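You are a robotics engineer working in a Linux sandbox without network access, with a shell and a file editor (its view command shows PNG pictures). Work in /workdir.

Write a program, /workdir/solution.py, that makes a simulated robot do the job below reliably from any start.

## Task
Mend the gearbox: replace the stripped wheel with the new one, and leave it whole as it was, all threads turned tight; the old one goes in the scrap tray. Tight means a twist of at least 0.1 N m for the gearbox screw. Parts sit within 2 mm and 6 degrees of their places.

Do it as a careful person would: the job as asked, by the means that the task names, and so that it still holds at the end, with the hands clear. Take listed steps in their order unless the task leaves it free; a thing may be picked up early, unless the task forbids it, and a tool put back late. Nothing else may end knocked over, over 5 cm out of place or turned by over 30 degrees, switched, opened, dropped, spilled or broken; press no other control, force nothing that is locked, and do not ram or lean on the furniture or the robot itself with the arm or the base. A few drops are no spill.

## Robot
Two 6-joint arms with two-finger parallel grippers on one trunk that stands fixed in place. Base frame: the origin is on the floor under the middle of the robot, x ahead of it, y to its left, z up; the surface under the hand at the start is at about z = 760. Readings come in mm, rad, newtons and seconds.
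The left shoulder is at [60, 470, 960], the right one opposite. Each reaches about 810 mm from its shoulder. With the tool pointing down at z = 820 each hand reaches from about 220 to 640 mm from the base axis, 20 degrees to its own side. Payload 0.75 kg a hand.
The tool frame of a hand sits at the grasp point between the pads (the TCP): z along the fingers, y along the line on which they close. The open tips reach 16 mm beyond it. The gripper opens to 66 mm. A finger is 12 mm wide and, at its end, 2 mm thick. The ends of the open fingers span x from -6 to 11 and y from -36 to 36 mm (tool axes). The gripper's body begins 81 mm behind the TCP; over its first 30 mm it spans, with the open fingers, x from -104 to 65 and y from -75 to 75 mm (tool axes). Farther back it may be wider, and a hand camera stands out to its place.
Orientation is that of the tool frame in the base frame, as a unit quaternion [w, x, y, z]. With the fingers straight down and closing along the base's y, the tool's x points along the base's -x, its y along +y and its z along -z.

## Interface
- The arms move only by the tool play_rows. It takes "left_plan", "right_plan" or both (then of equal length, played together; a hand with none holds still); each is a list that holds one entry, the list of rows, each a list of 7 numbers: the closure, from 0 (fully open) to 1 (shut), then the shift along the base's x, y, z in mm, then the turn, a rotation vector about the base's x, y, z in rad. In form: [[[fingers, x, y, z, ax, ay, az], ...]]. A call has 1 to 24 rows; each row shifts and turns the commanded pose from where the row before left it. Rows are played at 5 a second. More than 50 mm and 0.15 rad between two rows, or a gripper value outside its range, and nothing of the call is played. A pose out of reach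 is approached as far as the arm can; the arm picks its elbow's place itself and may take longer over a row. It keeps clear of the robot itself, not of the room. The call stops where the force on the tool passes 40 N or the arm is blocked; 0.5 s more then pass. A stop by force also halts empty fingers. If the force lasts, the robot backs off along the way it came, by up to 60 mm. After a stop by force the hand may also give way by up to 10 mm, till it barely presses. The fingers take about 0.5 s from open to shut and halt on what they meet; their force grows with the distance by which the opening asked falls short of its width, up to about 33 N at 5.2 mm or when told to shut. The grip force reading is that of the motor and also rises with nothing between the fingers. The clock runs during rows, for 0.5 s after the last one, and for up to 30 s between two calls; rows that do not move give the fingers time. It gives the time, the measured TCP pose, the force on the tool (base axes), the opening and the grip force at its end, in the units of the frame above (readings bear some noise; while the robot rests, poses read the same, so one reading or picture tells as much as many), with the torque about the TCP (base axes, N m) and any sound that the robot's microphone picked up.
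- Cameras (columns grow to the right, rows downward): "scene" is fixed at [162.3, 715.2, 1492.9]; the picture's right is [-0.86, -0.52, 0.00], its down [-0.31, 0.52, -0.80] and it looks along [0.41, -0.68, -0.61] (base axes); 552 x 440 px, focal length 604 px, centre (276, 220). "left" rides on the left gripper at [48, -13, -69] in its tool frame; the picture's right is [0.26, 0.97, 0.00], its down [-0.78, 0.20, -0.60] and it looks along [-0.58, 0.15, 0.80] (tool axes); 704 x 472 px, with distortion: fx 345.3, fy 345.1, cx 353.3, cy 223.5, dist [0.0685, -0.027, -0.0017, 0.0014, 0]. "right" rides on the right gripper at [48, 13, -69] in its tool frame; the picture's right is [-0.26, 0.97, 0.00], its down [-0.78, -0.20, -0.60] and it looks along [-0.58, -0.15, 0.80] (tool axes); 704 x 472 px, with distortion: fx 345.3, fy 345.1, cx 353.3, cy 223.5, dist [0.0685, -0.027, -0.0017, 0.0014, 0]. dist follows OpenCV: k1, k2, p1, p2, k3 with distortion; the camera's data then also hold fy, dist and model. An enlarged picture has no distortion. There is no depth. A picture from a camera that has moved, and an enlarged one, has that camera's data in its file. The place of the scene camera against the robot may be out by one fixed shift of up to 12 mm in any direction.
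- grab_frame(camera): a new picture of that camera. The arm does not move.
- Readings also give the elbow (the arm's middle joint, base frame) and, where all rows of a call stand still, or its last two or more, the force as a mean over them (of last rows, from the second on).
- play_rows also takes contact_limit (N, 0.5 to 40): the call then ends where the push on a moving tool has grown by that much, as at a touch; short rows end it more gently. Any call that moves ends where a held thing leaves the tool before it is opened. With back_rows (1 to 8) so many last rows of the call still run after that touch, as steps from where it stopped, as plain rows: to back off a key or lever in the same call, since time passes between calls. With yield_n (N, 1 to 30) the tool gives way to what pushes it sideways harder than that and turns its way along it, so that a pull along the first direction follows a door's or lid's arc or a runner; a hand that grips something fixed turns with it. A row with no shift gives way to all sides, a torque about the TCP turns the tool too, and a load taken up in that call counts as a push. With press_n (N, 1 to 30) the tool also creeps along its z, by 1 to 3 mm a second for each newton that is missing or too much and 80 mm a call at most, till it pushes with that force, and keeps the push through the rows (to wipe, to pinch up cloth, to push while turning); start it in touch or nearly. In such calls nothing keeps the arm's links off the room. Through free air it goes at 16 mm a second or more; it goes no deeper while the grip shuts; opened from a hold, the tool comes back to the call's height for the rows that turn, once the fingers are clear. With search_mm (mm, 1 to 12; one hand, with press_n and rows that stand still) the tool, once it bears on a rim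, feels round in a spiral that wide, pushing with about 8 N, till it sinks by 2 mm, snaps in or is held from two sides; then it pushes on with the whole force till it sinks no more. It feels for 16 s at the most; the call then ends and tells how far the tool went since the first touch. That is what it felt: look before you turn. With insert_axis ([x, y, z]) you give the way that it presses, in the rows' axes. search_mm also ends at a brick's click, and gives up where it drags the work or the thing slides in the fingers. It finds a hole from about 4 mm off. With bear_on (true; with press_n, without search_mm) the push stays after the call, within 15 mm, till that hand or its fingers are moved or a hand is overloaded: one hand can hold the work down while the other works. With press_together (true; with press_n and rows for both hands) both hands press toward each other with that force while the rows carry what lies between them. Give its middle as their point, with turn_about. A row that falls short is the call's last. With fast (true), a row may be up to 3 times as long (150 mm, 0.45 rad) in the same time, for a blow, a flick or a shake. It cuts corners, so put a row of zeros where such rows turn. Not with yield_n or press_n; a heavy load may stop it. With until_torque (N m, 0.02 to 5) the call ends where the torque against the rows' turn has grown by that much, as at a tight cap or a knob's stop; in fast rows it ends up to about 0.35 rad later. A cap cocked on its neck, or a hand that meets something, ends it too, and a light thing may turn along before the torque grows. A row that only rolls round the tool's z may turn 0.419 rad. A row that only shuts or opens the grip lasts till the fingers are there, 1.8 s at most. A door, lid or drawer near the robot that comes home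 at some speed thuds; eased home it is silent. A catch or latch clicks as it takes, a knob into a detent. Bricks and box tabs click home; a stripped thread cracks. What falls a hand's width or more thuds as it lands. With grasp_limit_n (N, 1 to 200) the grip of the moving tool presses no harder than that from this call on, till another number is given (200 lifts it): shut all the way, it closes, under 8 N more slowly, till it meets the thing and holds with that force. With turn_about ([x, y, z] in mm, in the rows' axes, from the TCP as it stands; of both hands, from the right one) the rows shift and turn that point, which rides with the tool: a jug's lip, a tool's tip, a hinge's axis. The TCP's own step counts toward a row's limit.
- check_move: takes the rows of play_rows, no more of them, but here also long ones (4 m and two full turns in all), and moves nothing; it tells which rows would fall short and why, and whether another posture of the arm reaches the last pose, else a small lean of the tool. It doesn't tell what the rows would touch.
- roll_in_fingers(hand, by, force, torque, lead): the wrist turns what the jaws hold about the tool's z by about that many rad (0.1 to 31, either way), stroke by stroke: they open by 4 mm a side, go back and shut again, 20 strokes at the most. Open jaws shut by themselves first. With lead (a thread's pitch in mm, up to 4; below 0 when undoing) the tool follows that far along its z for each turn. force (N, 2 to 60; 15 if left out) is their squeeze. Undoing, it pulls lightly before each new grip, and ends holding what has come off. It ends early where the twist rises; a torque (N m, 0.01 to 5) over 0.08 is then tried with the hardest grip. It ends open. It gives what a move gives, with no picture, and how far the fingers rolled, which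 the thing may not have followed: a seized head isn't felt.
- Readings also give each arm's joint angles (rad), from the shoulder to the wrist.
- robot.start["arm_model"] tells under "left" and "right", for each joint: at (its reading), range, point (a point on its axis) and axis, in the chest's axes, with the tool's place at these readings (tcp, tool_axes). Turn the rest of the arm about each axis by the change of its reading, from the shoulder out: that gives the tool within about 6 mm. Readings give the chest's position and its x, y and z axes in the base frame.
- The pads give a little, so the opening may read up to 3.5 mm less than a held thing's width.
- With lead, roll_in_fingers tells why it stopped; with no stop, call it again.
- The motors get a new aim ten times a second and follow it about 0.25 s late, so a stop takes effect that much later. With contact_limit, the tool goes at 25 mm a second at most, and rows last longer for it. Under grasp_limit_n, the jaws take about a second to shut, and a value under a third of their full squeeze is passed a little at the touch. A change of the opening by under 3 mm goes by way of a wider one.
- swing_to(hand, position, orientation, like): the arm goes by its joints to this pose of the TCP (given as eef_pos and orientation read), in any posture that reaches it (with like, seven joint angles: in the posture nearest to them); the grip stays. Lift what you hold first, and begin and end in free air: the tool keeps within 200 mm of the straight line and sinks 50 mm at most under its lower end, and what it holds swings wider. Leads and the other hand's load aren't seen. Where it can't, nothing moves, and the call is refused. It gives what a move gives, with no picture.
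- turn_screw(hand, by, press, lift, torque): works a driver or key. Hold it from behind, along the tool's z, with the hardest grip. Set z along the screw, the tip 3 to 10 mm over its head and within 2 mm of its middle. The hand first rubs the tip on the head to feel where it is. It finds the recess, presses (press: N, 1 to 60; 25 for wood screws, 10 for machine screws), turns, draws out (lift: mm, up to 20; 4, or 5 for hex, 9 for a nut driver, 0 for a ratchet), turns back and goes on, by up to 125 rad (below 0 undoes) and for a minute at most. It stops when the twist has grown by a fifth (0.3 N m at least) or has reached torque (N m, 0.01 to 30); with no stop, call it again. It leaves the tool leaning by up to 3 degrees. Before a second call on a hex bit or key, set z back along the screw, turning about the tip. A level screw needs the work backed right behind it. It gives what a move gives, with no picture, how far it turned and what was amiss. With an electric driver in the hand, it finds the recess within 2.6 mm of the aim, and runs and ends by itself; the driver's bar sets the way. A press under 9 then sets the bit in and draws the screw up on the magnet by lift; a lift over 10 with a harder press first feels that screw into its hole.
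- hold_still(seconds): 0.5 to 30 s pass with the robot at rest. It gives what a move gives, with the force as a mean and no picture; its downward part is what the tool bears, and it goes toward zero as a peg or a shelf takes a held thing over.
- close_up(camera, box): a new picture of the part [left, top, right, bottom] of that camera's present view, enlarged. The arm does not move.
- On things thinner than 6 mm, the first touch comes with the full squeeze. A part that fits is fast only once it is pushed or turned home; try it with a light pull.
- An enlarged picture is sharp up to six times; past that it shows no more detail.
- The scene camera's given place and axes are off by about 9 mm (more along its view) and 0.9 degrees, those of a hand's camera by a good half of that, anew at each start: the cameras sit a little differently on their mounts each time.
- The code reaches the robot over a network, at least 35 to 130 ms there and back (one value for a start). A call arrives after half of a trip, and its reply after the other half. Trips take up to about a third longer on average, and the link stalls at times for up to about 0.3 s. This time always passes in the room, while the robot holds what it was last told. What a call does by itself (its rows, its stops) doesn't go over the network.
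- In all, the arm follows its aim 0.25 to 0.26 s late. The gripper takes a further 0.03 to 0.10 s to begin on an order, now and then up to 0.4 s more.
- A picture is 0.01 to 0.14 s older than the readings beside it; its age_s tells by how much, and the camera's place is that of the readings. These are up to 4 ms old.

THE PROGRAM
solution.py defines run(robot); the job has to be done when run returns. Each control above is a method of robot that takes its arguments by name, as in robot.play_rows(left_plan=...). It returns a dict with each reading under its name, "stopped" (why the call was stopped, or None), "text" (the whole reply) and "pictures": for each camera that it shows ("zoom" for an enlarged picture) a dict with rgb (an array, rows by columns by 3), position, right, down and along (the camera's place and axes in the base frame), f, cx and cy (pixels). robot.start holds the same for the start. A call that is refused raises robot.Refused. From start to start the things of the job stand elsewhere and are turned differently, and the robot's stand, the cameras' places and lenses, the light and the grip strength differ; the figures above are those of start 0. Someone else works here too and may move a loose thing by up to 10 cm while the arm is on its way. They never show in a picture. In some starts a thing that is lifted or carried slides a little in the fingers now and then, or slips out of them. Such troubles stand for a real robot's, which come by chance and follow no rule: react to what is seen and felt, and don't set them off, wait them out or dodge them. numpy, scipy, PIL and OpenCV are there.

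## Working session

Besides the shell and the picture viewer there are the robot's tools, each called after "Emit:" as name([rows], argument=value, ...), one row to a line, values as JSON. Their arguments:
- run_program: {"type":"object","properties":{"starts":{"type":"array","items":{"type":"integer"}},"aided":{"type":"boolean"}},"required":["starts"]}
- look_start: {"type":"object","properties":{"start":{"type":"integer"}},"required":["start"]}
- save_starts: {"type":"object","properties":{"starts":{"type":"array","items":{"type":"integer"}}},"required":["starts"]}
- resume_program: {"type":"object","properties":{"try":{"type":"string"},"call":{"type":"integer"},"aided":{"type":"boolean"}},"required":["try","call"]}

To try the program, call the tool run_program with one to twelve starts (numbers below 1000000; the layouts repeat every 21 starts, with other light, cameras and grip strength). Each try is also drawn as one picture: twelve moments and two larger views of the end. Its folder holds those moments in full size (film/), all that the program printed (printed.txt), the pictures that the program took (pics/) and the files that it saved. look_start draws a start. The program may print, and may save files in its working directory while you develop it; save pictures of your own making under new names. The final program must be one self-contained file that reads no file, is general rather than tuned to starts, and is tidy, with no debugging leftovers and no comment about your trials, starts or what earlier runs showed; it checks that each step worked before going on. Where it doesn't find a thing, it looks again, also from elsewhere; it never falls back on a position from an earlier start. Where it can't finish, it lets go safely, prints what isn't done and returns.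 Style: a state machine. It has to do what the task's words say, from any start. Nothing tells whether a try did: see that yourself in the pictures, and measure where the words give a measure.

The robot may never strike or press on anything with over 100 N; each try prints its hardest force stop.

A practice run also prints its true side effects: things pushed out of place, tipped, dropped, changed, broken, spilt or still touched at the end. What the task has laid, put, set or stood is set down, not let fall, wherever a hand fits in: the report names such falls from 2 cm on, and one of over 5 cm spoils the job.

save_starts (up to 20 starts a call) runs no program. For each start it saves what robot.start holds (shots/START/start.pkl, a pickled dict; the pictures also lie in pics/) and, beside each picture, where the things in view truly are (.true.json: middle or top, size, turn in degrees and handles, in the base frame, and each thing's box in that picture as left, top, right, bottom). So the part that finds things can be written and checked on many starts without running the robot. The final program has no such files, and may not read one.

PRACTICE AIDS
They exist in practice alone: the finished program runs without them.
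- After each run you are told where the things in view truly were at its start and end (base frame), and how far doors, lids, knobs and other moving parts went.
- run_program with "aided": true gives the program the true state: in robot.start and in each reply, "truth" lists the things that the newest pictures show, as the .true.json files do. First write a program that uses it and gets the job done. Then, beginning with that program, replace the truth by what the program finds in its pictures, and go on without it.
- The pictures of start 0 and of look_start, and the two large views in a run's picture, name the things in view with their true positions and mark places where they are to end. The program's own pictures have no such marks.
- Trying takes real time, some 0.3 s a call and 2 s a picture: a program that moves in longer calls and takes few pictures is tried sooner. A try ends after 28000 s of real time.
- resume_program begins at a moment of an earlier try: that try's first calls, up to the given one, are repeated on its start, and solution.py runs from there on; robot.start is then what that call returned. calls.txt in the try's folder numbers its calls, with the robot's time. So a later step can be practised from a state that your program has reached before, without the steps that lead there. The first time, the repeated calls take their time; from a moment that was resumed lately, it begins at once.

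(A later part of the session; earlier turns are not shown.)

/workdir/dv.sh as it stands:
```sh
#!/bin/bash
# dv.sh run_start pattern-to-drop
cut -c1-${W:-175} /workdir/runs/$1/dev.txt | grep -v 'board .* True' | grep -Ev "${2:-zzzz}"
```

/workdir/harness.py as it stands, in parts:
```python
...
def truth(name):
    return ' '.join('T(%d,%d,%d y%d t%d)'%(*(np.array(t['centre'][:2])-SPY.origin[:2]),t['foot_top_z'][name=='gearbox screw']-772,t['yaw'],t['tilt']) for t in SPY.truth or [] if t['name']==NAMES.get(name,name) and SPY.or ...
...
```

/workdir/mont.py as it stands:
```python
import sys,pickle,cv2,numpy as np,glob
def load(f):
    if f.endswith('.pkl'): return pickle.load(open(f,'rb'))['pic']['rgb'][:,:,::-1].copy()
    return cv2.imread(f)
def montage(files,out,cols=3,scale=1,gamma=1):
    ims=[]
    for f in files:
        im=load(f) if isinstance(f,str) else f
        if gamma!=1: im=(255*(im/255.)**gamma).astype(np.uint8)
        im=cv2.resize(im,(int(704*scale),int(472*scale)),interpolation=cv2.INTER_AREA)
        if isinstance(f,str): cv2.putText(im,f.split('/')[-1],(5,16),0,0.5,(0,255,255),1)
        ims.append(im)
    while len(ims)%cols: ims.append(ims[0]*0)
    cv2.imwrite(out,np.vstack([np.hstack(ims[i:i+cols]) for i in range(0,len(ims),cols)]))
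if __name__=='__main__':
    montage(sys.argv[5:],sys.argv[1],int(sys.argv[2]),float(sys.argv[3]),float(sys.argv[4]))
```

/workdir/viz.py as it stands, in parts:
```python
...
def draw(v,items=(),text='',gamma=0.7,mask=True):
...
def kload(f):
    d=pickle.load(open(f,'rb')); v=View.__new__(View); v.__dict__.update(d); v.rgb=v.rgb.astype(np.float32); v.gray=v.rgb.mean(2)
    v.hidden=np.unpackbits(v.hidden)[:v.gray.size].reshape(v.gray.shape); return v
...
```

Emit:
run_program(starts=[147,148,149,150,155,157,163], aided=true)

```text
start 147: the program ran to its end; ended at 615 s after 360 calls; force stops 0; side effects: none; picture: runs/052_start147/film.png
truly, at the start (base frame, mm): wheel middle [479.0, 178.0, 786.0], turned 69.0 degrees; gearbox cover middle [405.0, -10.0, 824.0], turned -125.0 degrees; gearbox screw middle [374.0, -55.0, 812.0], turned -90.0 degrees; scrap top [500.0, -280.0, 776.0], turned -90.0 degrees; yellow stubby screwdriver middle [375.0, -261.0, 820.0], turned 96.0 degrees; spare wiper motor middle [423.0, -69.0, 802.0], turned -90.0 degrees; gearbox kit board middle [445.0, -30.0, 784.0], turned -90.0 degrees; scrap tray middle [500.0, -280.0, 785.0], turned -90.0 degrees; red motor switch middle [638.0, -260.0, 878.0], turned to 12.0 degrees (shut -12.0, open 12.0); black switch box middle [638.0, -260.0, 865.0], turned -90.0 degrees; red battery lead middle [693.0, -100.0, 880.0]; red crocodile clip middle [759.0, -128.0, 963.0], turned -85.0 degrees; gearbox leaflet middle [724.0, 256.0, 893.0], turned -91.0 degrees; red supply lead middle [650.0, -400.0, 861.0]
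truly, at the end (base frame, mm): wheel middle [479.0, 178.0, 786.0], turned 69.0 degrees; brass thrust ring middle [406.0, -5.0, 825.0], turned -89.0 degrees; gearbox cover middle [369.0, 120.0, 789.0], turned -132.0 degrees; gearbox screw middle [407.0, 161.0, 779.0], turned 87.0 degrees; gearbox screw middle [333.0, 79.0, 779.0], turned 111.0 degrees; stripped wheel middle [404.0, -5.0, 809.0], turned -89.0 degrees; scrap top [500.0, -280.0, 776.0], turned -90.0 degrees; spare wiper motor middle [423.0, -64.0, 808.0], turned -89.0 degrees; gearbox kit board middle [445.0, -30.0, 784.0], turned -90.0 degrees; yellow stubby screwdriver middle [375.0, -261.0, 820.0], turned 96.0 degrees; scrap tray middle [500.0, -280.0, 785.0], turned -90.0 degrees; red motor switch middle [638.0, -260.0, 878.0], turned to 12.0 degrees (shut -12.0, open 12.0); red battery lead middle [693.0, -100.0, 880.0]; black switch box middle [638.0, -260.0, 865.0], turned -90.0 degrees; red crocodile clip middle [759.0, -128.0, 963.0], turned -85.0 degrees
truly, parts that move: red motor switch turns from -12 (shut) to 12 (open) degrees: 12 at the start, 12 to 12 on the way, 12 at the end; yellow pointer turns from 0 (shut) to 140 (open) degrees: 97 at the start, 97 to 97 on the way, 97 at the end
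0@0 1@33 | 0 T(33,44,53 y85 t0) T(-30,-45,53 y132 t0) [232] the cover has left the fingers
| 1 T(33,44,53 y87 t0) T(-31,-45,53 y128 t0) | 2 T(32,48,55 y86 t6) T(-30,-43,61 y121 t6) [285] the cover does not go down to its place
| 3 T(2,171,15 y87 t0) T(-72,89,15 y111 t0) [311] the open gearbox is not to be made out
[325] the open gearbox is not to be made out
[339] the open gearbox is not to be made out
[360] LAST T(2,171,15 y87 t0) T(-72,89,15 y111 t0)
[360] END t 614 cpu 84

start 148: the program ran to its end; ended at 460 s after 262 calls; force stops 0; side effects: none; picture: runs/052_start148/film.png
truly, at the start (base frame, mm): wheel middle [407.0, 101.0, 786.0], turned 125.0 degrees; gearbox cover middle [405.0, -60.0, 824.0], turned -125.0 degrees; gearbox screw middle [437.0, -15.0, 812.0], turned -90.0 degrees; gearbox screw middle [374.0, -105.0, 812.0], turned -90.0 degrees; scrap top [500.0, -330.0, 776.0], turned -90.0 degrees; yellow stubby screwdriver middle [375.0, -311.0, 820.0], turned 96.0 degrees; red motor switch middle [638.0, -311.0, 878.0], turned to 12.0 degrees (shut -12.0, open 12.0); scrap tray middle [500.0, -330.0, 785.0], turned -90.0 degrees; black switch box middle [638.0, -310.0, 865.0], turned -90.0 degrees; spare wiper motor middle [423.0, -119.0, 802.0], turned -90.0 degrees; gearbox kit board middle [445.0, -80.0, 784.0], turned -90.0 degrees; red battery lead middle [693.0, -150.0, 880.0]; red supply lead middle [650.0, -450.0, 861.0]; red crocodile clip middle [758.0, -178.0, 963.0], turned -85.0 degrees; black battery lead middle [751.0, -327.0, 895.0]; loose-ended white wire middle [754.0, -374.0, 880.0]
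truly, at the end (base frame, mm): wheel middle [407.0, 101.0, 786.0], turned 125.0 degrees; gearbox cover middle [406.0, -58.0, 824.0], turned -125.0 degrees; gearbox screw middle [438.0, -5.0, 823.0], turned -153.0 degrees; gearbox screw middle [371.0, -124.0, 779.0], turned -79.0 degrees; scrap top [500.0, -330.0, 776.0], turned -90.0 degrees; spare wiper motor middle [423.0, -117.0, 802.0], turned -90.0 degrees; gearbox kit board middle [445.0, -80.0, 784.0], turned -90.0 degrees; yellow stubby screwdriver middle [375.0, -311.0, 820.0], turned 96.0 degrees; scrap tray middle [500.0, -330.0, 785.0], turned -90.0 degrees; red battery lead middle [693.0, -150.0, 880.0]; red motor switch middle [638.0, -311.0, 878.0], turned to 12.0 degrees (shut -12.0, open 12.0); black switch box middle [638.0, -310.0, 865.0], turned -90.0 degrees; red crocodile clip middle [758.0, -178.0, 963.0], turned -85.0 degrees
truly, parts that move: red motor switch turns from -12 (shut) to 12 (open) degrees: 12 at the start, 12 to 12 on the way, 12 at the end
0@0 1@33 [262] LAST T(33,55,58 y-153 t0) T(-34,-64,15 y-79 t0)
[262] END t 460 cpu 53

start 149: the program ran to its end; ended at 455 s after 252 calls; force stops 0; side effects: none; picture: runs/052_start149/film.png
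truly, at the start (base frame, mm): wheel middle [447.0, 164.0, 786.0], turned 82.0 degrees; gearbox cover middle [455.0, -60.0, 824.0], turned -125.0 degrees; gearbox screw middle [424.0, -105.0, 812.0], turned -90.0 degrees; scrap top [550.0, -330.0, 776.0], turned -90.0 degrees; yellow stubby screwdriver middle [425.0, -311.0, 820.0], turned 96.0 degrees; spare wiper motor middle [473.0, -119.0, 802.0], turned -90.0 degrees; gearbox kit board middle [495.0, -80.0, 784.0], turned -90.0 degrees; scrap tray middle [550.0, -330.0, 785.0], turned -90.0 degrees; red motor switch middle [688.0, -310.0, 878.0], turned to 12.0 degrees (shut -12.0, open 12.0)
truly, at the end (base frame, mm): wheel middle [447.0, 164.0, 786.0], turned 82.0 degrees; gearbox cover middle [456.0, -58.0, 824.0], turned -125.0 degrees; gearbox screw middle [492.0, -16.0, 823.0], turned -135.0 degrees; gearbox screw middle [421.0, -119.0, 779.0], turned 7.0 degrees; scrap top [550.0, -330.0, 776.0], turned -90.0 degrees; spare wiper motor middle [473.0, -117.0, 802.0], turned -90.0 degrees; gearbox kit board middle [495.0, -80.0, 784.0], turned -90.0 degrees; yellow stubby screwdriver middle [425.0, -311.0, 820.0], turned 96.0 degrees; scrap tray middle [550.0, -330.0, 785.0], turned -90.0 degrees; red battery lead middle [743.0, -150.0, 880.0]; red motor switch middle [688.0, -310.0, 878.0], turned to 12.0 degrees (shut -12.0, open 12.0); black switch box middle [688.0, -310.0, 865.0], turned -90.0 degrees; red crocodile clip middle [809.0, -178.0, 963.0], turned -85.0 degrees
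truly, parts that move: red motor switch turns from -12 (shut) to 12 (open) degrees: 12 at the start, 12 to 12 on the way, 12 at the end
0@0 1@33 [252] LAST T(37,44,58 y-135 t0) T(-34,-59,15 y7 t0)
[252] END t 454 cpu 55

start 150: the program ran to its end; ended at 476 s after 286 calls; force stops 0; side effects: none; picture: runs/052_start150/film.png
truly, at the start (base frame, mm): wheel middle [361.0, 225.0, 786.0], turned 8.0 degrees; gearbox cover middle [355.0, 90.0, 824.0], turned -125.0 degrees; gearbox screw middle [387.0, 135.0, 812.0], turned -90.0 degrees; gearbox screw middle [324.0, 45.0, 812.0], turned -90.0 degrees; scrap top [450.0, -180.0, 776.0], turned -90.0 degrees; yellow stubby screwdriver middle [325.0, -161.0, 820.0], turned 96.0 degrees; spare wiper motor middle [373.0, 31.0, 802.0], turned -90.0 degrees; scrap tray middle [450.0, -180.0, 785.0], turned -90.0 degrees; red motor switch middle [588.0, -160.0, 878.0], turned to 12.0 degrees (shut -12.0, open 12.0); gearbox kit board middle [395.0, 70.0, 784.0], turned -90.0 degrees; black switch box middle [588.0, -160.0, 865.0], turned -90.0 degrees; red battery lead middle [643.0, 0.0, 880.0]; red supply lead middle [600.0, -300.0, 861.0]; red crocodile clip middle [709.0, -28.0, 963.0], turned -85.0 degrees; black battery lead middle [701.0, -177.0, 895.0]; loose-ended white wire middle [704.0, -224.0, 880.0]
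truly, at the end (base frame, mm): wheel middle [361.0, 225.0, 786.0], turned 9.0 degrees; gearbox cover middle [352.0, 92.0, 824.0], turned -124.0 degrees; gearbox screw middle [291.0, 56.0, 776.0], turned -106.0 degrees; scrap top [450.0, -180.0, 776.0], turned -90.0 degrees; spare wiper motor middle [372.0, 33.0, 802.0], turned -89.0 degrees; gearbox kit board middle [395.0, 70.0, 784.0], turned -90.0 degrees; yellow stubby screwdriver middle [325.0, -162.0, 820.0], turned 96.0 degrees; scrap tray middle [450.0, -180.0, 785.0], turned -90.0 degrees; red battery lead middle [643.0, 0.0, 880.0]; red supply lead middle [600.0, -300.0, 861.0]; red motor switch middle [588.0, -160.0, 878.0], turned to 12.0 degrees (shut -12.0, open 12.0); black switch box middle [588.0, -160.0, 865.0], turned -90.0 degrees; black test lead middle [619.0, -393.0, 871.0]; black crocodile clip middle [667.0, -345.0, 886.0], turned -90.0 degrees; white sensor cable middle [661.0, -447.0, 872.0]; yellow pointer middle [687.0, -290.0, 901.0], turned to 97.0 degrees (shut 0.0, open 140.0)
truly, parts that move: red motor switch turns from -12 (shut) to 12 (open) degrees: 12 at the start, 12 to 12 on the way, 12 at the end; yellow pointer turns from 0 (shut) to 140 (open) degrees: 97 at the start, 97 to 97 on the way, 97 at the end
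0@0 1@33 | 0 T(29,45,53 y-136 t0) T(-32,-46,53 y-11 t0) | 1 T(29,45,53 y-135 t0) T(-32,-46,53 y-2 t0) | 2 T(17,75,15 y169 t180) T(-64,-34,14 y-106 t74) [286] LAST T(17,75,15 y169 t180) T(-64,-34,14 y-106 t74)
[286] END t 475 cpu 66

start 155: the program ran to its end; ended at 445 s after 267 calls; force stops 0; side effects: none; picture: runs/052_start155/film.png
truly, at the start (base frame, mm): wheel middle [503.0, 286.0, 786.0], turned -73.0 degrees; gearbox cover middle [405.0, 90.0, 824.0], turned -125.0 degrees; gearbox screw middle [437.0, 135.0, 812.0], turned -90.0 degrees; gearbox screw middle [374.0, 45.0, 812.0], turned -90.0 degrees; scrap top [500.0, -180.0, 776.0], turned -90.0 degrees; yellow stubby screwdriver middle [374.0, -161.0, 820.0], turned 95.0 degrees; spare wiper motor middle [423.0, 31.0, 802.0], turned -90.0 degrees; scrap tray middle [500.0, -180.0, 785.0], turned -90.0 degrees; gearbox kit board middle [445.0, 70.0, 784.0], turned -90.0 degrees; red motor switch middle [638.0, -160.0, 878.0], turned to 12.0 degrees (shut -12.0, open 12.0); black switch box middle [638.0, -160.0, 865.0], turned -90.0 degrees; red battery lead middle [693.0, 0.0, 880.0]; red supply lead middle [650.0, -300.0, 861.0]; black battery lead middle [751.0, -177.0, 895.0]
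truly, at the end (base frame, mm): wheel middle [504.0, 286.0, 786.0], turned -73.0 degrees; gearbox cover middle [405.0, 89.0, 824.0], turned -125.0 degrees; gearbox screw middle [437.0, 134.0, 818.0], turned -146.0 degrees; gearbox screw middle [372.0, 47.0, 817.0], turned -77.0 degrees; scrap top [500.0, -180.0, 776.0], turned -90.0 degrees; spare wiper motor middle [424.0, 30.0, 802.0], turned -90.0 degrees; gearbox kit board middle [445.0, 70.0, 784.0], turned -90.0 degrees; yellow stubby screwdriver middle [375.0, -162.0, 820.0], turned 96.0 degrees; scrap tray middle [500.0, -180.0, 785.0], turned -90.0 degrees; red battery lead middle [693.0, 0.0, 880.0]; red motor switch middle [638.0, -160.0, 878.0], turned to 12.0 degrees (shut -12.0, open 12.0); black switch box middle [638.0, -160.0, 865.0], turned -90.0 degrees; red supply lead middle [650.0, -300.0, 861.0]; black test lead middle [669.0, -393.0, 871.0]; lead battery middle [793.0, -31.0, 908.0], turned -85.0 degrees; black crocodile clip middle [717.0, -345.0, 886.0], turned -90.0 degrees
truly, parts that move: red motor switch turns from -12 (shut) to 12 (open) degrees: 12 at the start, 12 to 12 on the way, 12 at the end
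0@0 1@33 | 0 T(32,44,53 y-144 t0) T(-31,-46,53 y-66 t0) | 1 T(32,44,53 y-146 t0) T(-33,-43,55 y-77 t66) [267] LAST T(32,44,53 y-146 t0) T(-33,-43,55 y-77 t66)
[267] END t 444 cpu 65

start 157: the program ran to its end; ended at 526 s after 304 calls; force stops 0; side effects: none; picture: runs/052_start157/film.png
truly, at the start (base frame, mm): wheel middle [580.0, 304.0, 786.0], turned 177.0 degrees; gearbox cover middle [455.0, 90.0, 824.0], turned -125.0 degrees; gearbox screw middle [487.0, 135.0, 812.0], turned -90.0 degrees; gearbox screw middle [424.0, 45.0, 812.0], turned -90.0 degrees; scrap top [550.0, -180.0, 776.0], turned -90.0 degrees; yellow stubby screwdriver middle [425.0, -161.0, 820.0], turned 96.0 degrees; spare wiper motor middle [473.0, 31.0, 802.0], turned -90.0 degrees; scrap tray middle [550.0, -180.0, 785.0], turned -90.0 degrees; gearbox kit board middle [495.0, 70.0, 784.0], turned -90.0 degrees; red motor switch middle [688.0, -160.0, 878.0], turned to 12.0 degrees (shut -12.0, open 12.0); black switch box middle [688.0, -160.0, 865.0], turned -90.0 degrees; red supply lead middle [700.0, -300.0, 861.0]; red battery lead middle [743.0, 0.0, 880.0]
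truly, at the end (base frame, mm): wheel middle [580.0, 304.0, 786.0], turned 177.0 degrees; gearbox cover middle [455.0, 89.0, 824.0], turned -125.0 degrees; gearbox screw middle [407.0, 37.0, 779.0], turned -80.0 degrees; scrap top [550.0, -180.0, 776.0], turned -90.0 degrees; spare wiper motor middle [474.0, 29.0, 802.0], turned -90.0 degrees; gearbox kit board middle [495.0, 70.0, 784.0], turned -90.0 degrees; yellow stubby screwdriver middle [425.0, -162.0, 820.0], turned 96.0 degrees; scrap tray middle [550.0, -180.0, 785.0], turned -90.0 degrees; red battery lead middle [743.0, 0.0, 880.0]; red motor switch middle [688.0, -160.0, 878.0], turned to 12.0 degrees (shut -12.0, open 12.0); black switch box middle [688.0, -160.0, 865.0], turned -90.0 degrees; red crocodile clip middle [809.0, -28.0, 963.0], turned -85.0 degrees; driver kit board middle [605.0, 70.0, 544.0], turned -90.0 degrees; lead battery middle [843.0, -31.0, 908.0], turned -85.0 degrees; red supply lead middle [700.0, -300.0, 861.0]; black battery lead middle [801.0, -177.0, 895.0]
truly, parts that move: red motor switch turns from -12 (shut) to 12 (open) degrees: 12 at the start, 12 to 12 on the way, 12 at the end
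0@0 1@32 [304] LAST T(34,67,13 y145 t75) T(-48,-53,15 y-80 t0)
[304] END t 526 cpu 54

start 163: the program ran to its end; ended at 622 s after 360 calls; force stops 1, the hardest at 48 N; side effects: gb case was pushed out of place; picture: runs/052_start163/film.png
truly, at the start (base frame, mm): wheel middle [451.0, 425.0, 786.0], turned -140.0 degrees; gearbox cover middle [405.0, 140.0, 824.0], turned -125.0 degrees; gearbox screw middle [437.0, 185.0, 812.0], turned -90.0 degrees; gearbox screw middle [374.0, 95.0, 812.0], turned -90.0 degrees; scrap top [500.0, -130.0, 776.0], turned -90.0 degrees; yellow stubby screwdriver middle [375.0, -111.0, 820.0], turned 96.0 degrees; spare wiper motor middle [423.0, 81.0, 802.0], turned -90.0 degrees; scrap tray middle [500.0, -130.0, 785.0], turned -90.0 degrees; red motor switch middle [638.0, -110.0, 878.0], turned to 12.0 degrees (shut -12.0, open 12.0); gearbox kit board middle [445.0, 120.0, 784.0], turned -90.0 degrees; black switch box middle [638.0, -110.0, 865.0], turned -90.0 degrees; red supply lead middle [650.0, -250.0, 861.0]; red battery lead middle [693.0, 50.0, 880.0]; red crocodile clip middle [759.0, 22.0, 963.0], turned -85.0 degrees; black battery lead middle [751.0, -127.0, 895.0]; yellow pointer middle [737.0, -240.0, 901.0], turned to 97.0 degrees (shut 0.0, open 140.0)
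truly, at the end (base frame, mm): wheel middle [451.0, 425.0, 786.0], turned -140.0 degrees; brass thrust ring middle [421.0, 219.0, 826.0], turned -155.0 degrees; gearbox cover middle [394.0, 278.0, 841.0], turned -121.0 degrees; gearbox screw middle [368.0, 231.0, 825.0], turned 9.0 degrees; stripped wheel middle [421.0, 219.0, 809.0], turned -158.0 degrees; scrap top [500.0, -130.0, 776.0], turned -90.0 degrees; spare wiper motor middle [374.0, 180.0, 811.0], turned -157.0 degrees; gearbox kit board middle [445.0, 120.0, 784.0], turned -90.0 degrees; yellow stubby screwdriver middle [375.0, -112.0, 820.0], turned 96.0 degrees; scrap tray middle [500.0, -130.0, 785.0], turned -90.0 degrees; red battery lead middle [693.0, 50.0, 880.0]; red motor switch middle [638.0, -110.0, 878.0], turned to 12.0 degrees (shut -12.0, open 12.0); black switch box middle [638.0, -110.0, 865.0], turned -90.0 degrees; red supply lead middle [650.0, -250.0, 861.0]; black test lead middle [669.0, -343.0, 871.0]; red crocodile clip middle [759.0, 22.0, 963.0], turned -85.0 degrees
truly, parts that move: red motor switch turns from -12 (shut) to 12 (open) degrees: 12 at the start, 12 to 12 on the way, 12 at the end; yellow pointer turns from 0 (shut) to 140 (open) degrees: 97 at the start, 97 to 97 on the way, 97 at the end
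0@0 1@33 | 0 T(32,44,53 y-59 t0) T(-31,-46,53 y-24 t0) | 1 T(33,44,53 y-52 t0) T(-31,-46,51 y-25 t0) | 2 T(29,50,57 y-68 t57) T(-32,-45,67 y-20 t10) [307] the left hand does not get down to its place
[312] setting down: the left arm was stopped: stopped in row 7 (left hand): the force on the tool passed its limit at 48 N (the readings are from after the stop); the commanded pose is now the measured one
[328] the open gearbox is not to be made out
[341] the open gearbox is not to be made out
[360] LAST T(19,185,72 y-108 t11) T(-37,91,60 y9 t0)
[360] END t 622 cpu 92
```

```bash
cd /workdir && cp solution_048.py solution.py && W=170 ./dv.sh 052_start147 'down x|land x|head|ncc|stroke|rise' | sed -n '/\[22[0-9] /,$p' | head -32; echo; W=170 ./dv.sh 052_start163 'down x|land x|head|ncc|stroke|rise' | sed -n '/\[2[4-9][0-9] /,$p' | head -24
```

```text
[226 427]   spot cover 25 (1.5,-0.6,34.0 y54.4 t0.6) n121 s0.78 dev0.7 dark T(1,-1,34 y-125 t0) 3.6s
[226 427]   pick cover (1.5,-0.6,34.0 y54.4 t0.6) lean 9.8 rel 10 room 12.8 68.3
[232 440] the cover has left the fingers
[236 444]   spot cover 25 (0.6,-0.4,34.1 y55.1 t0.6) n118 s0.78 dev0.6 dark T(1,-1,34 y-125 t0) 2.9s
[236 444]   pick cover (0.6,-0.4,34.1 y55.1 t0.6) lean 9.9 rel 10 room 12.9 68.3
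[241 454]   picked gap 27.0 F [-0.3, 0.2, -5.3]
[248 461]   spot cover 25 (-0.2,2.7,38.9 y65.7 t6.0) n105 s0.73 dev1.5 dark T(2,2,31 y-124 t6) 1.6s
[248 461]   pick cover (-0.2,2.7,38.9 y65.7 t6.0) lean 7.3 rel 10 room 12.5 65.2
[253 470]   picked gap 26.4 F [0.3, -0.1, -5.9]
[256 472]   hold cover True gap 26.4 (2.1,-0.8,72.6 y54.6 t1.6) n82 s0.67 dev1.2 step (-1.2,0.4,1.2,-0.8,-1.6,0.8) T(1,-1,70 y-133 t2)
[259 476]   lowered 15.0 (2.0,-2.3,49.0 y54.8 t0.2) F [-8.1, 12.5, 9.1] gap 26.3
[261 477]   hold cover True gap 26.3 (2.1,-1.9,74.6 y55.3 t0.7) n83 s0.69 dev0.8 step (-0.2,-0.4,-0.2,0.6,-0.5,-0.6) T(2,-2,73 y-133 t1)
[265 483]   lowered 12.2 (1.7,-2.4,46.2 y55.0 t0.3) F [-4.1, 6.8, 8.5] gap 26.3
[267 485]   hold cover True gap 26.3 (3.6,-2.6,74.8 y55.5 t1.1) n89 s0.74 dev0.4 step (-0.3,0.0,0.2,-0.2,-1.0,-0.4) T(3,-3,75 y-132 t2)
[270 489]   lowered 12.1 (3.9,-2.7,46.1 y55.1 t0.4) F [-9.6, 13.9, 5.8] gap 26.3
[272 490]   hold cover True gap 26.3 (8.1,-0.1,75.9 y55.7 t1.8) n87 s0.71 dev0.9 step (-0.1,0.1,0.3,-1.0,-0.8,-0.0) T(7,0,74 y-131 t2)
[277 500]   lowered 15.8 (2.9,-0.1,49.8 y55.4 t0.2) F [-9.7, 14.1, 4.6] gap 26.3
[279 501]   hold cover True gap 26.3 (3.3,1.0,74.3 y55.3 t0.2) n89 s0.74 dev0.2 step (-0.0,-0.1,-0.0,-0.0,0.1,0.1) T(3,1,74 y-132 t0)
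[284 510]   lowered 12.0 (3.4,-2.6,46.0 y55.6 t0.9) F [-7.9, 11.3, 8.8] gap 26.3
[285 512] the cover does not go down to its place
[289 515]   hold cover True gap 26.3 (-34.5,127.8,79.1 y55.9 t1.1) n89 s0.74 dev1.0 step (0.1,-0.1,-0.1,1.1,0.2,-0.5) T(-35,129,77 y-132 t2)
[292 519]   lowered -0.5 (-36.0,130.3,-0.5 y55.5 t0.1) F [-6.7, 7.6, 7.6] gap 26.3
[292 519]   release cover (-36.0,130.3,-0.5 y55.5 t0.1)
[298 525]   spot cover 25 (-36.0,130.1,-1.1 y52.9 t0.4) n109 s0.69 dev0.5 dark T(-36,130,0 y-132 t0) 2.8s
[301 530]   spot cover 25 (-36.8,130.8,0.4 y48.0 t1.0) n136 s0.86 dev0.9 dark T(-36,130,0 y-132 t0) 3.0s
[311 545] the open gearbox is not to be made out
[315 550]   spot cover 25 (-36.4,130.6,0.4 y47.8 t0.7) n141 s0.88 dev1.2 dark T(-36,130,0 y-132 t0) 2.4s
[325 564] the open gearbox is not to be made out
[329 570]   spot cover 25 (-36.1,130.4,0.3 y48.0 t0.4) n129 s0.80 dev0.8 dark T(-36,130,0 y-132 t0) 2.9s
[339 585] the open gearbox is not to be made out
[360 614] LAST T(2,171,15 y87 t0) T(-72,89,15 y111 t0)
[360 614] END t 614 cpu 84

[246 440]   spot cover 25 (0.3,-0.4,34.0 y54.2 t0.5) n132 s0.79 dev0.5 dark T(1,-1,34 y-126 t0) 3.4s
[246 440]   pick cover (0.3,-0.4,34.0 y54.2 t0.5) lean 10.1 rel 10 room 12.8 68.1
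[251 451]   picked gap 26.7 F [5.5, -3.6, -14.3]
[258 458]   spot cover 25 (-4.9,2.0,41.7 y68.6 t8.6) n92 s0.61 dev2.2 dark T(-2,2,30 y-122 t10) 1.7s
[261 462]   spot cover 25 None   T(-2,2,30 y-122 t10) 1.8s
[261 462]   spot cover 130 (-4.9,2.2,43.1 y166.8 t10.1) n103 s0.72 dev1.8 dark T(-2,2,30 y-122 t10) 1.6s
[264 468]   spot cover 25 (-5.2,2.3,43.1 y167.7 t10.1) n101 s0.69 dev1.8 dark T(-2,2,30 y-122 t10) 2.2s
[267 473]   seated cover False (0.2,-0.3,31.9 y54.4 t1.6) n60 s0.36 dev1.2 dark T(-2,2,30 y-122 t10)
[270 476]   spot cover 25 None   T(-2,2,30 y-122 t10) 2.1s
[270 476]   spot cover 130 (-5.1,2.1,43.1 y162.8 t10.2) n103 s0.71 dev1.8 dark T(-2,2,30 y-122 t10) 2.0s
[273 483]   spot cover 25 (-5.0,2.0,43.3 y163.3 t10.0) n100 s0.69 dev1.8 dark T(-2,2,30 y-122 t10) 2.0s
[273 483]   pick cover (-5.0,2.0,43.3 y-16.7 t10.0) lean 17.0 rel 10 room 13.8 68.3
[278 493]   picked gap 26.7 F [6.3, -4.9, -17.3]
[281 495]   hold cover True gap 26.7 (-14.9,14.1,70.2 y50.9 t24.4) n73 s0.62 dev1.9 step (4.5,-0.2,1.7,1.3,22.3,1.4) T(-9,9,41 y-105 t25)
[293 521]   lowered 8.7 (2.0,0.6,42.8 y56.6 t1.9) F [-9.3, 12.7, 18.1] gap 26.8
[295 522]   hold cover True gap 27.2 (-5.3,9.4,62.7 y55.0 t7.9) n78 s0.65 dev2.7 step (3.4,0.3,-0.7,-1.8,5.6,2.8) T(-3,7,54 y-119 t8)
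[307 549] the left hand does not get down to its place
[311 553]   hold cover False gap 26.8 (-40.3,131.5,79.1 y44.3 t20.8) n62 s0.44 dev2.1 step (1.1,-0.0,2.4,3.1,20.9,6.3) T(-34,124,53 y-98 t18)
[312 557] STOP play_rows: stopped in row 7 (left hand): the force on the tool passed its limit at 48 N (the readings are from after the stop); the commanded pose is now t
[312 557] setting down: the left arm was stopped: stopped in row 7 (left hand): the force on the tool passed its limit at 48 N (the readings are from after the stop); the
[313 558]   lowered 34.1 (-9.3,142.8,34.0 y58.2 t4.1) F [-12.0, 6.2, 21.3] gap 26.3
[313 558]   release cover (-9.3,142.8,34.0 y58.2 t4.1)
[319 566]   slant cover 20 True (-7.5,138.1,51.8 y-121.1 t10.5) dir -178 n133 s0.88 dev0.0 dark T(-11,138,39 y-121 t11) 3.2s
[328 579] the open gearbox is not to be made out
```

```bash
cd /workdir && ls runs/052_start147/v02[2-5]* runs/052_start163/v02[3-6]* | tr '\n' ' '; python3 mont.py v/m.png 3 0.7 1 runs/052_start147/v0236_spot.jpg runs/052_start147/v0248_spot.jpg runs/052_start147/v0256_hold.jpg runs/052_start163/v0246_spot.jpg runs/052_start163/v0258_spot.jpg runs/052_start163/v0281_hold.jpg; python3 - <<'E'
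import pickle
for r,lo,hi in(('052_start147',227,246),('052_start163',247,255)):
  for n,name,k,rep in pickle.load(open(f'/workdir/runs/{r}/log.pkl','rb')):
    if lo<=n<=hi and 'left_eef_pos' in rep: print(r[-3:],n,name,len(k.get('left_plan',[[]])[0]),rep['left_eef_pos'],rep['left_wrist_force'],rep['left_finger_gap'],[l for l in rep['text'].split('\n') if 'sound' in l or 'heard' in l])
E
```

```text
runs/052_start147/v0226_spot.jpg runs/052_start147/v0236_spot.jpg runs/052_start147/v0248_spot.jpg runs/052_start147/v0256_hold.jpg runs/052_start163/v0233_spot.jpg runs/052_start163/v0246_spot.jpg runs/052_start163/v0258_spot.jpg runs/052_start163/v0261_spot.jpg runs/052_start163/v0264_spot.jpg runs/052_start163/v0267_seated.jpg 147 227 swing_to 0 [395.1, 8.4, 896.9] [-1.0, 0.9, -0.8] 65.5 []
147 228 play_rows 4 [408.6, -9.7, 881.9] [-1.0, -0.4, 3.5] 40.4 []
147 229 play_rows 6 [408.0, -7.0, 841.7] [2.6, -1.9, 2.6] 40.4 []
147 230 play_rows 8 [408.0, -7.6, 843.0] [1.6, -2.1, 3.7] 40.4 []
147 231 play_rows 1 [407.9, -7.8, 842.3] [-6.1, 9.7, 2.6] 26.7 []
147 232 play_rows 4 [407.0, -7.1, 882.5] [-0.2, 1.6, -5.3] 0.2 []
147 233 play_rows 3 [405.4, -4.5, 907.3] [0.4, 0.7, -3.6] 14.0 []
147 234 swing_to 0 [405.6, -4.8, 907.8] [0.5, -0.8, 0.1] 14.0 []
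147 235 play_rows 5 [398.2, 7.9, 895.8] [2.6, -2.3, 3.6] 66.1 []
147 237 swing_to 0 [396.8, 8.9, 894.0] [-5.5, 5.6, -3.0] 66.1 []
147 238 play_rows 4 [405.8, -7.8, 876.1] [-7.4, 10.0, 0.6] 41.2 []
147 239 play_rows 6 [406.6, -6.8, 843.0] [-0.5, 1.3, 2.5] 41.2 []
147 240 play_rows 1 [406.2, -6.0, 841.3] [-4.2, 6.3, 3.0] 27.0 []
147 241 play_rows 4 [406.3, -5.1, 880.7] [-0.3, 0.2, -5.3] 27.0 []
147 242 play_rows 1 [406.8, -5.0, 882.1] [-0.3, 1.3, -4.3] 34.8 []
147 243 hold_still 0 [406.8, -5.4, 882.7] [-0.2, 0.5, -4.1] 34.8 []
147 244 play_rows 1 [407.2, -5.6, 885.1] [-3.5, 3.8, -3.6] 44.7 []
147 245 play_rows 2 [407.2, -5.5, 901.9] [0.3, 0.5, -5.1] 44.7 []
147 246 swing_to 0 [407.8, -5.9, 902.6] [5.9, -8.3, 2.3] 44.7 []
163 247 swing_to 0 [391.5, 153.5, 897.3] [-1.3, 2.5, -1.7] 66.1 []
163 248 play_rows 5 [404.8, 139.7, 875.1] [-6.8, 6.2, -0.2] 40.7 []
163 249 play_rows 6 [405.3, 142.0, 844.4] [1.4, -0.8, 3.7] 40.7 []
163 250 play_rows 1 [405.0, 141.9, 843.3] [-1.7, 2.6, 3.0] 26.3 []
163 251 play_rows 4 [406.2, 145.7, 874.0] [5.5, -3.6, -14.3] 26.7 []
163 252 play_rows 1 [407.9, 143.3, 886.6] [2.6, -2.8, -3.9] 30.7 []
163 253 hold_still 0 [408.0, 143.1, 887.0] [2.3, -1.7, -3.8] 30.7 []
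163 254 play_rows 1 [407.9, 143.5, 887.3] [3.9, -0.7, -4.1] 44.6 []
163 255 play_rows 2 [407.6, 143.1, 906.8] [-0.1, -1.0, -5.1] 44.6 []
```

View /workdir/v/m.png

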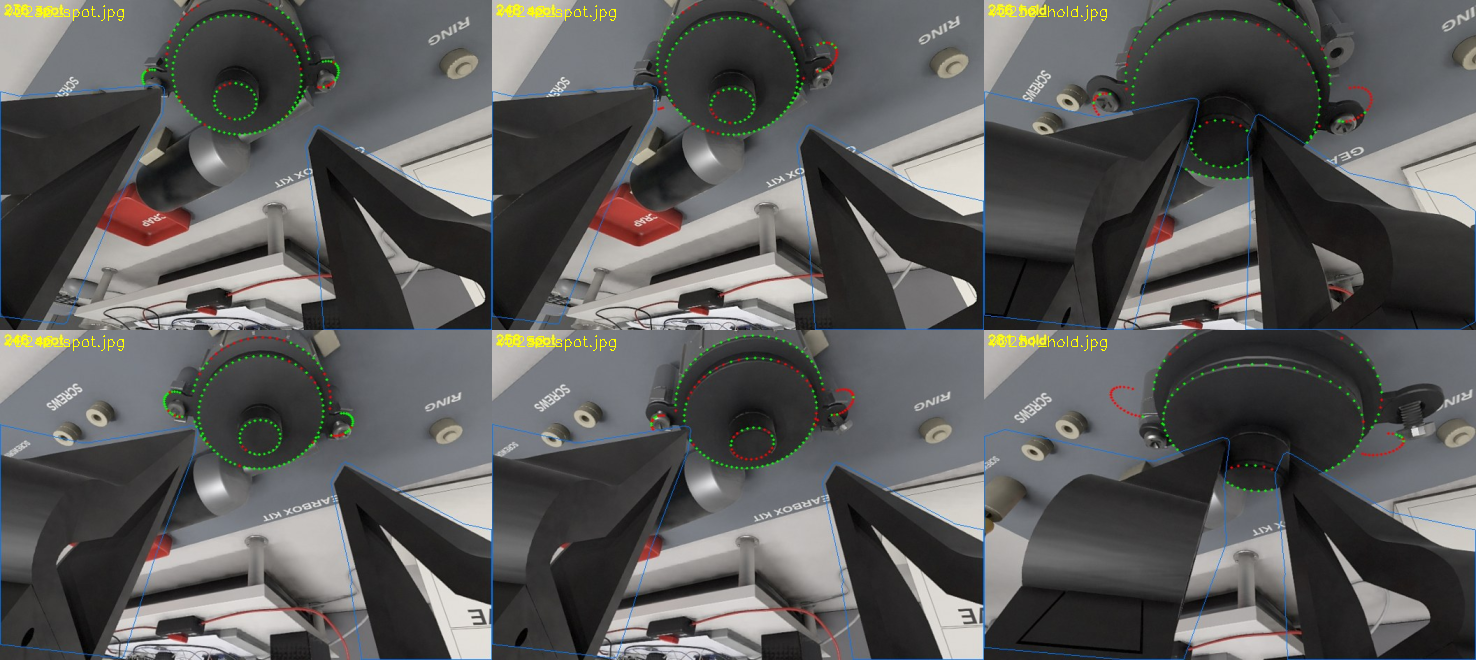

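```bash
cd /workdir && ls runs/052_start*/k*close.pkl | sed 's/runs.052_start//' | tr '\n' ' '; cat > m21.py <<'E'
from viz import *
import glob
ims=[]
for r in ('150','155','157','148','149'):
    for f in sorted(glob.glob(f'runs/052_start{r}/k*close.pkl'))[:6 if r in('150','157') else 3]:
        v=kload(f); im=draw(v,text=r+f[-15:-10]+' %s'%(v.truth[0][1:],),gamma=.7); ims.append(im)
print(len(ims),v.rgb.shape,v.focal)
montage(ims[:18],'v/m.png',3,.62)
E
python3 m21.py
```

```text
148/k0254_close.pkl 148/k0258_close.pkl 148/k0262_close.pkl 149/k0244_close.pkl 149/k0248_close.pkl 149/k0252_close.pkl 150/k0266_close.pkl 150/k0270_close.pkl 150/k0274_close.pkl 150/k0278_close.pkl 150/k0282_close.pkl 150/k0286_close.pkl 155/k0259_close.pkl 155/k0263_close.pkl 155/k0267_close.pkl 157/k0284_close.pkl 157/k0288_close.pkl 157/k0292_close.pkl 157/k0296_close.pkl 157/k0300_close.pkl 157/k0304_close.pkl 21 (474, 704, 3) [2037.9 2037.9]
```

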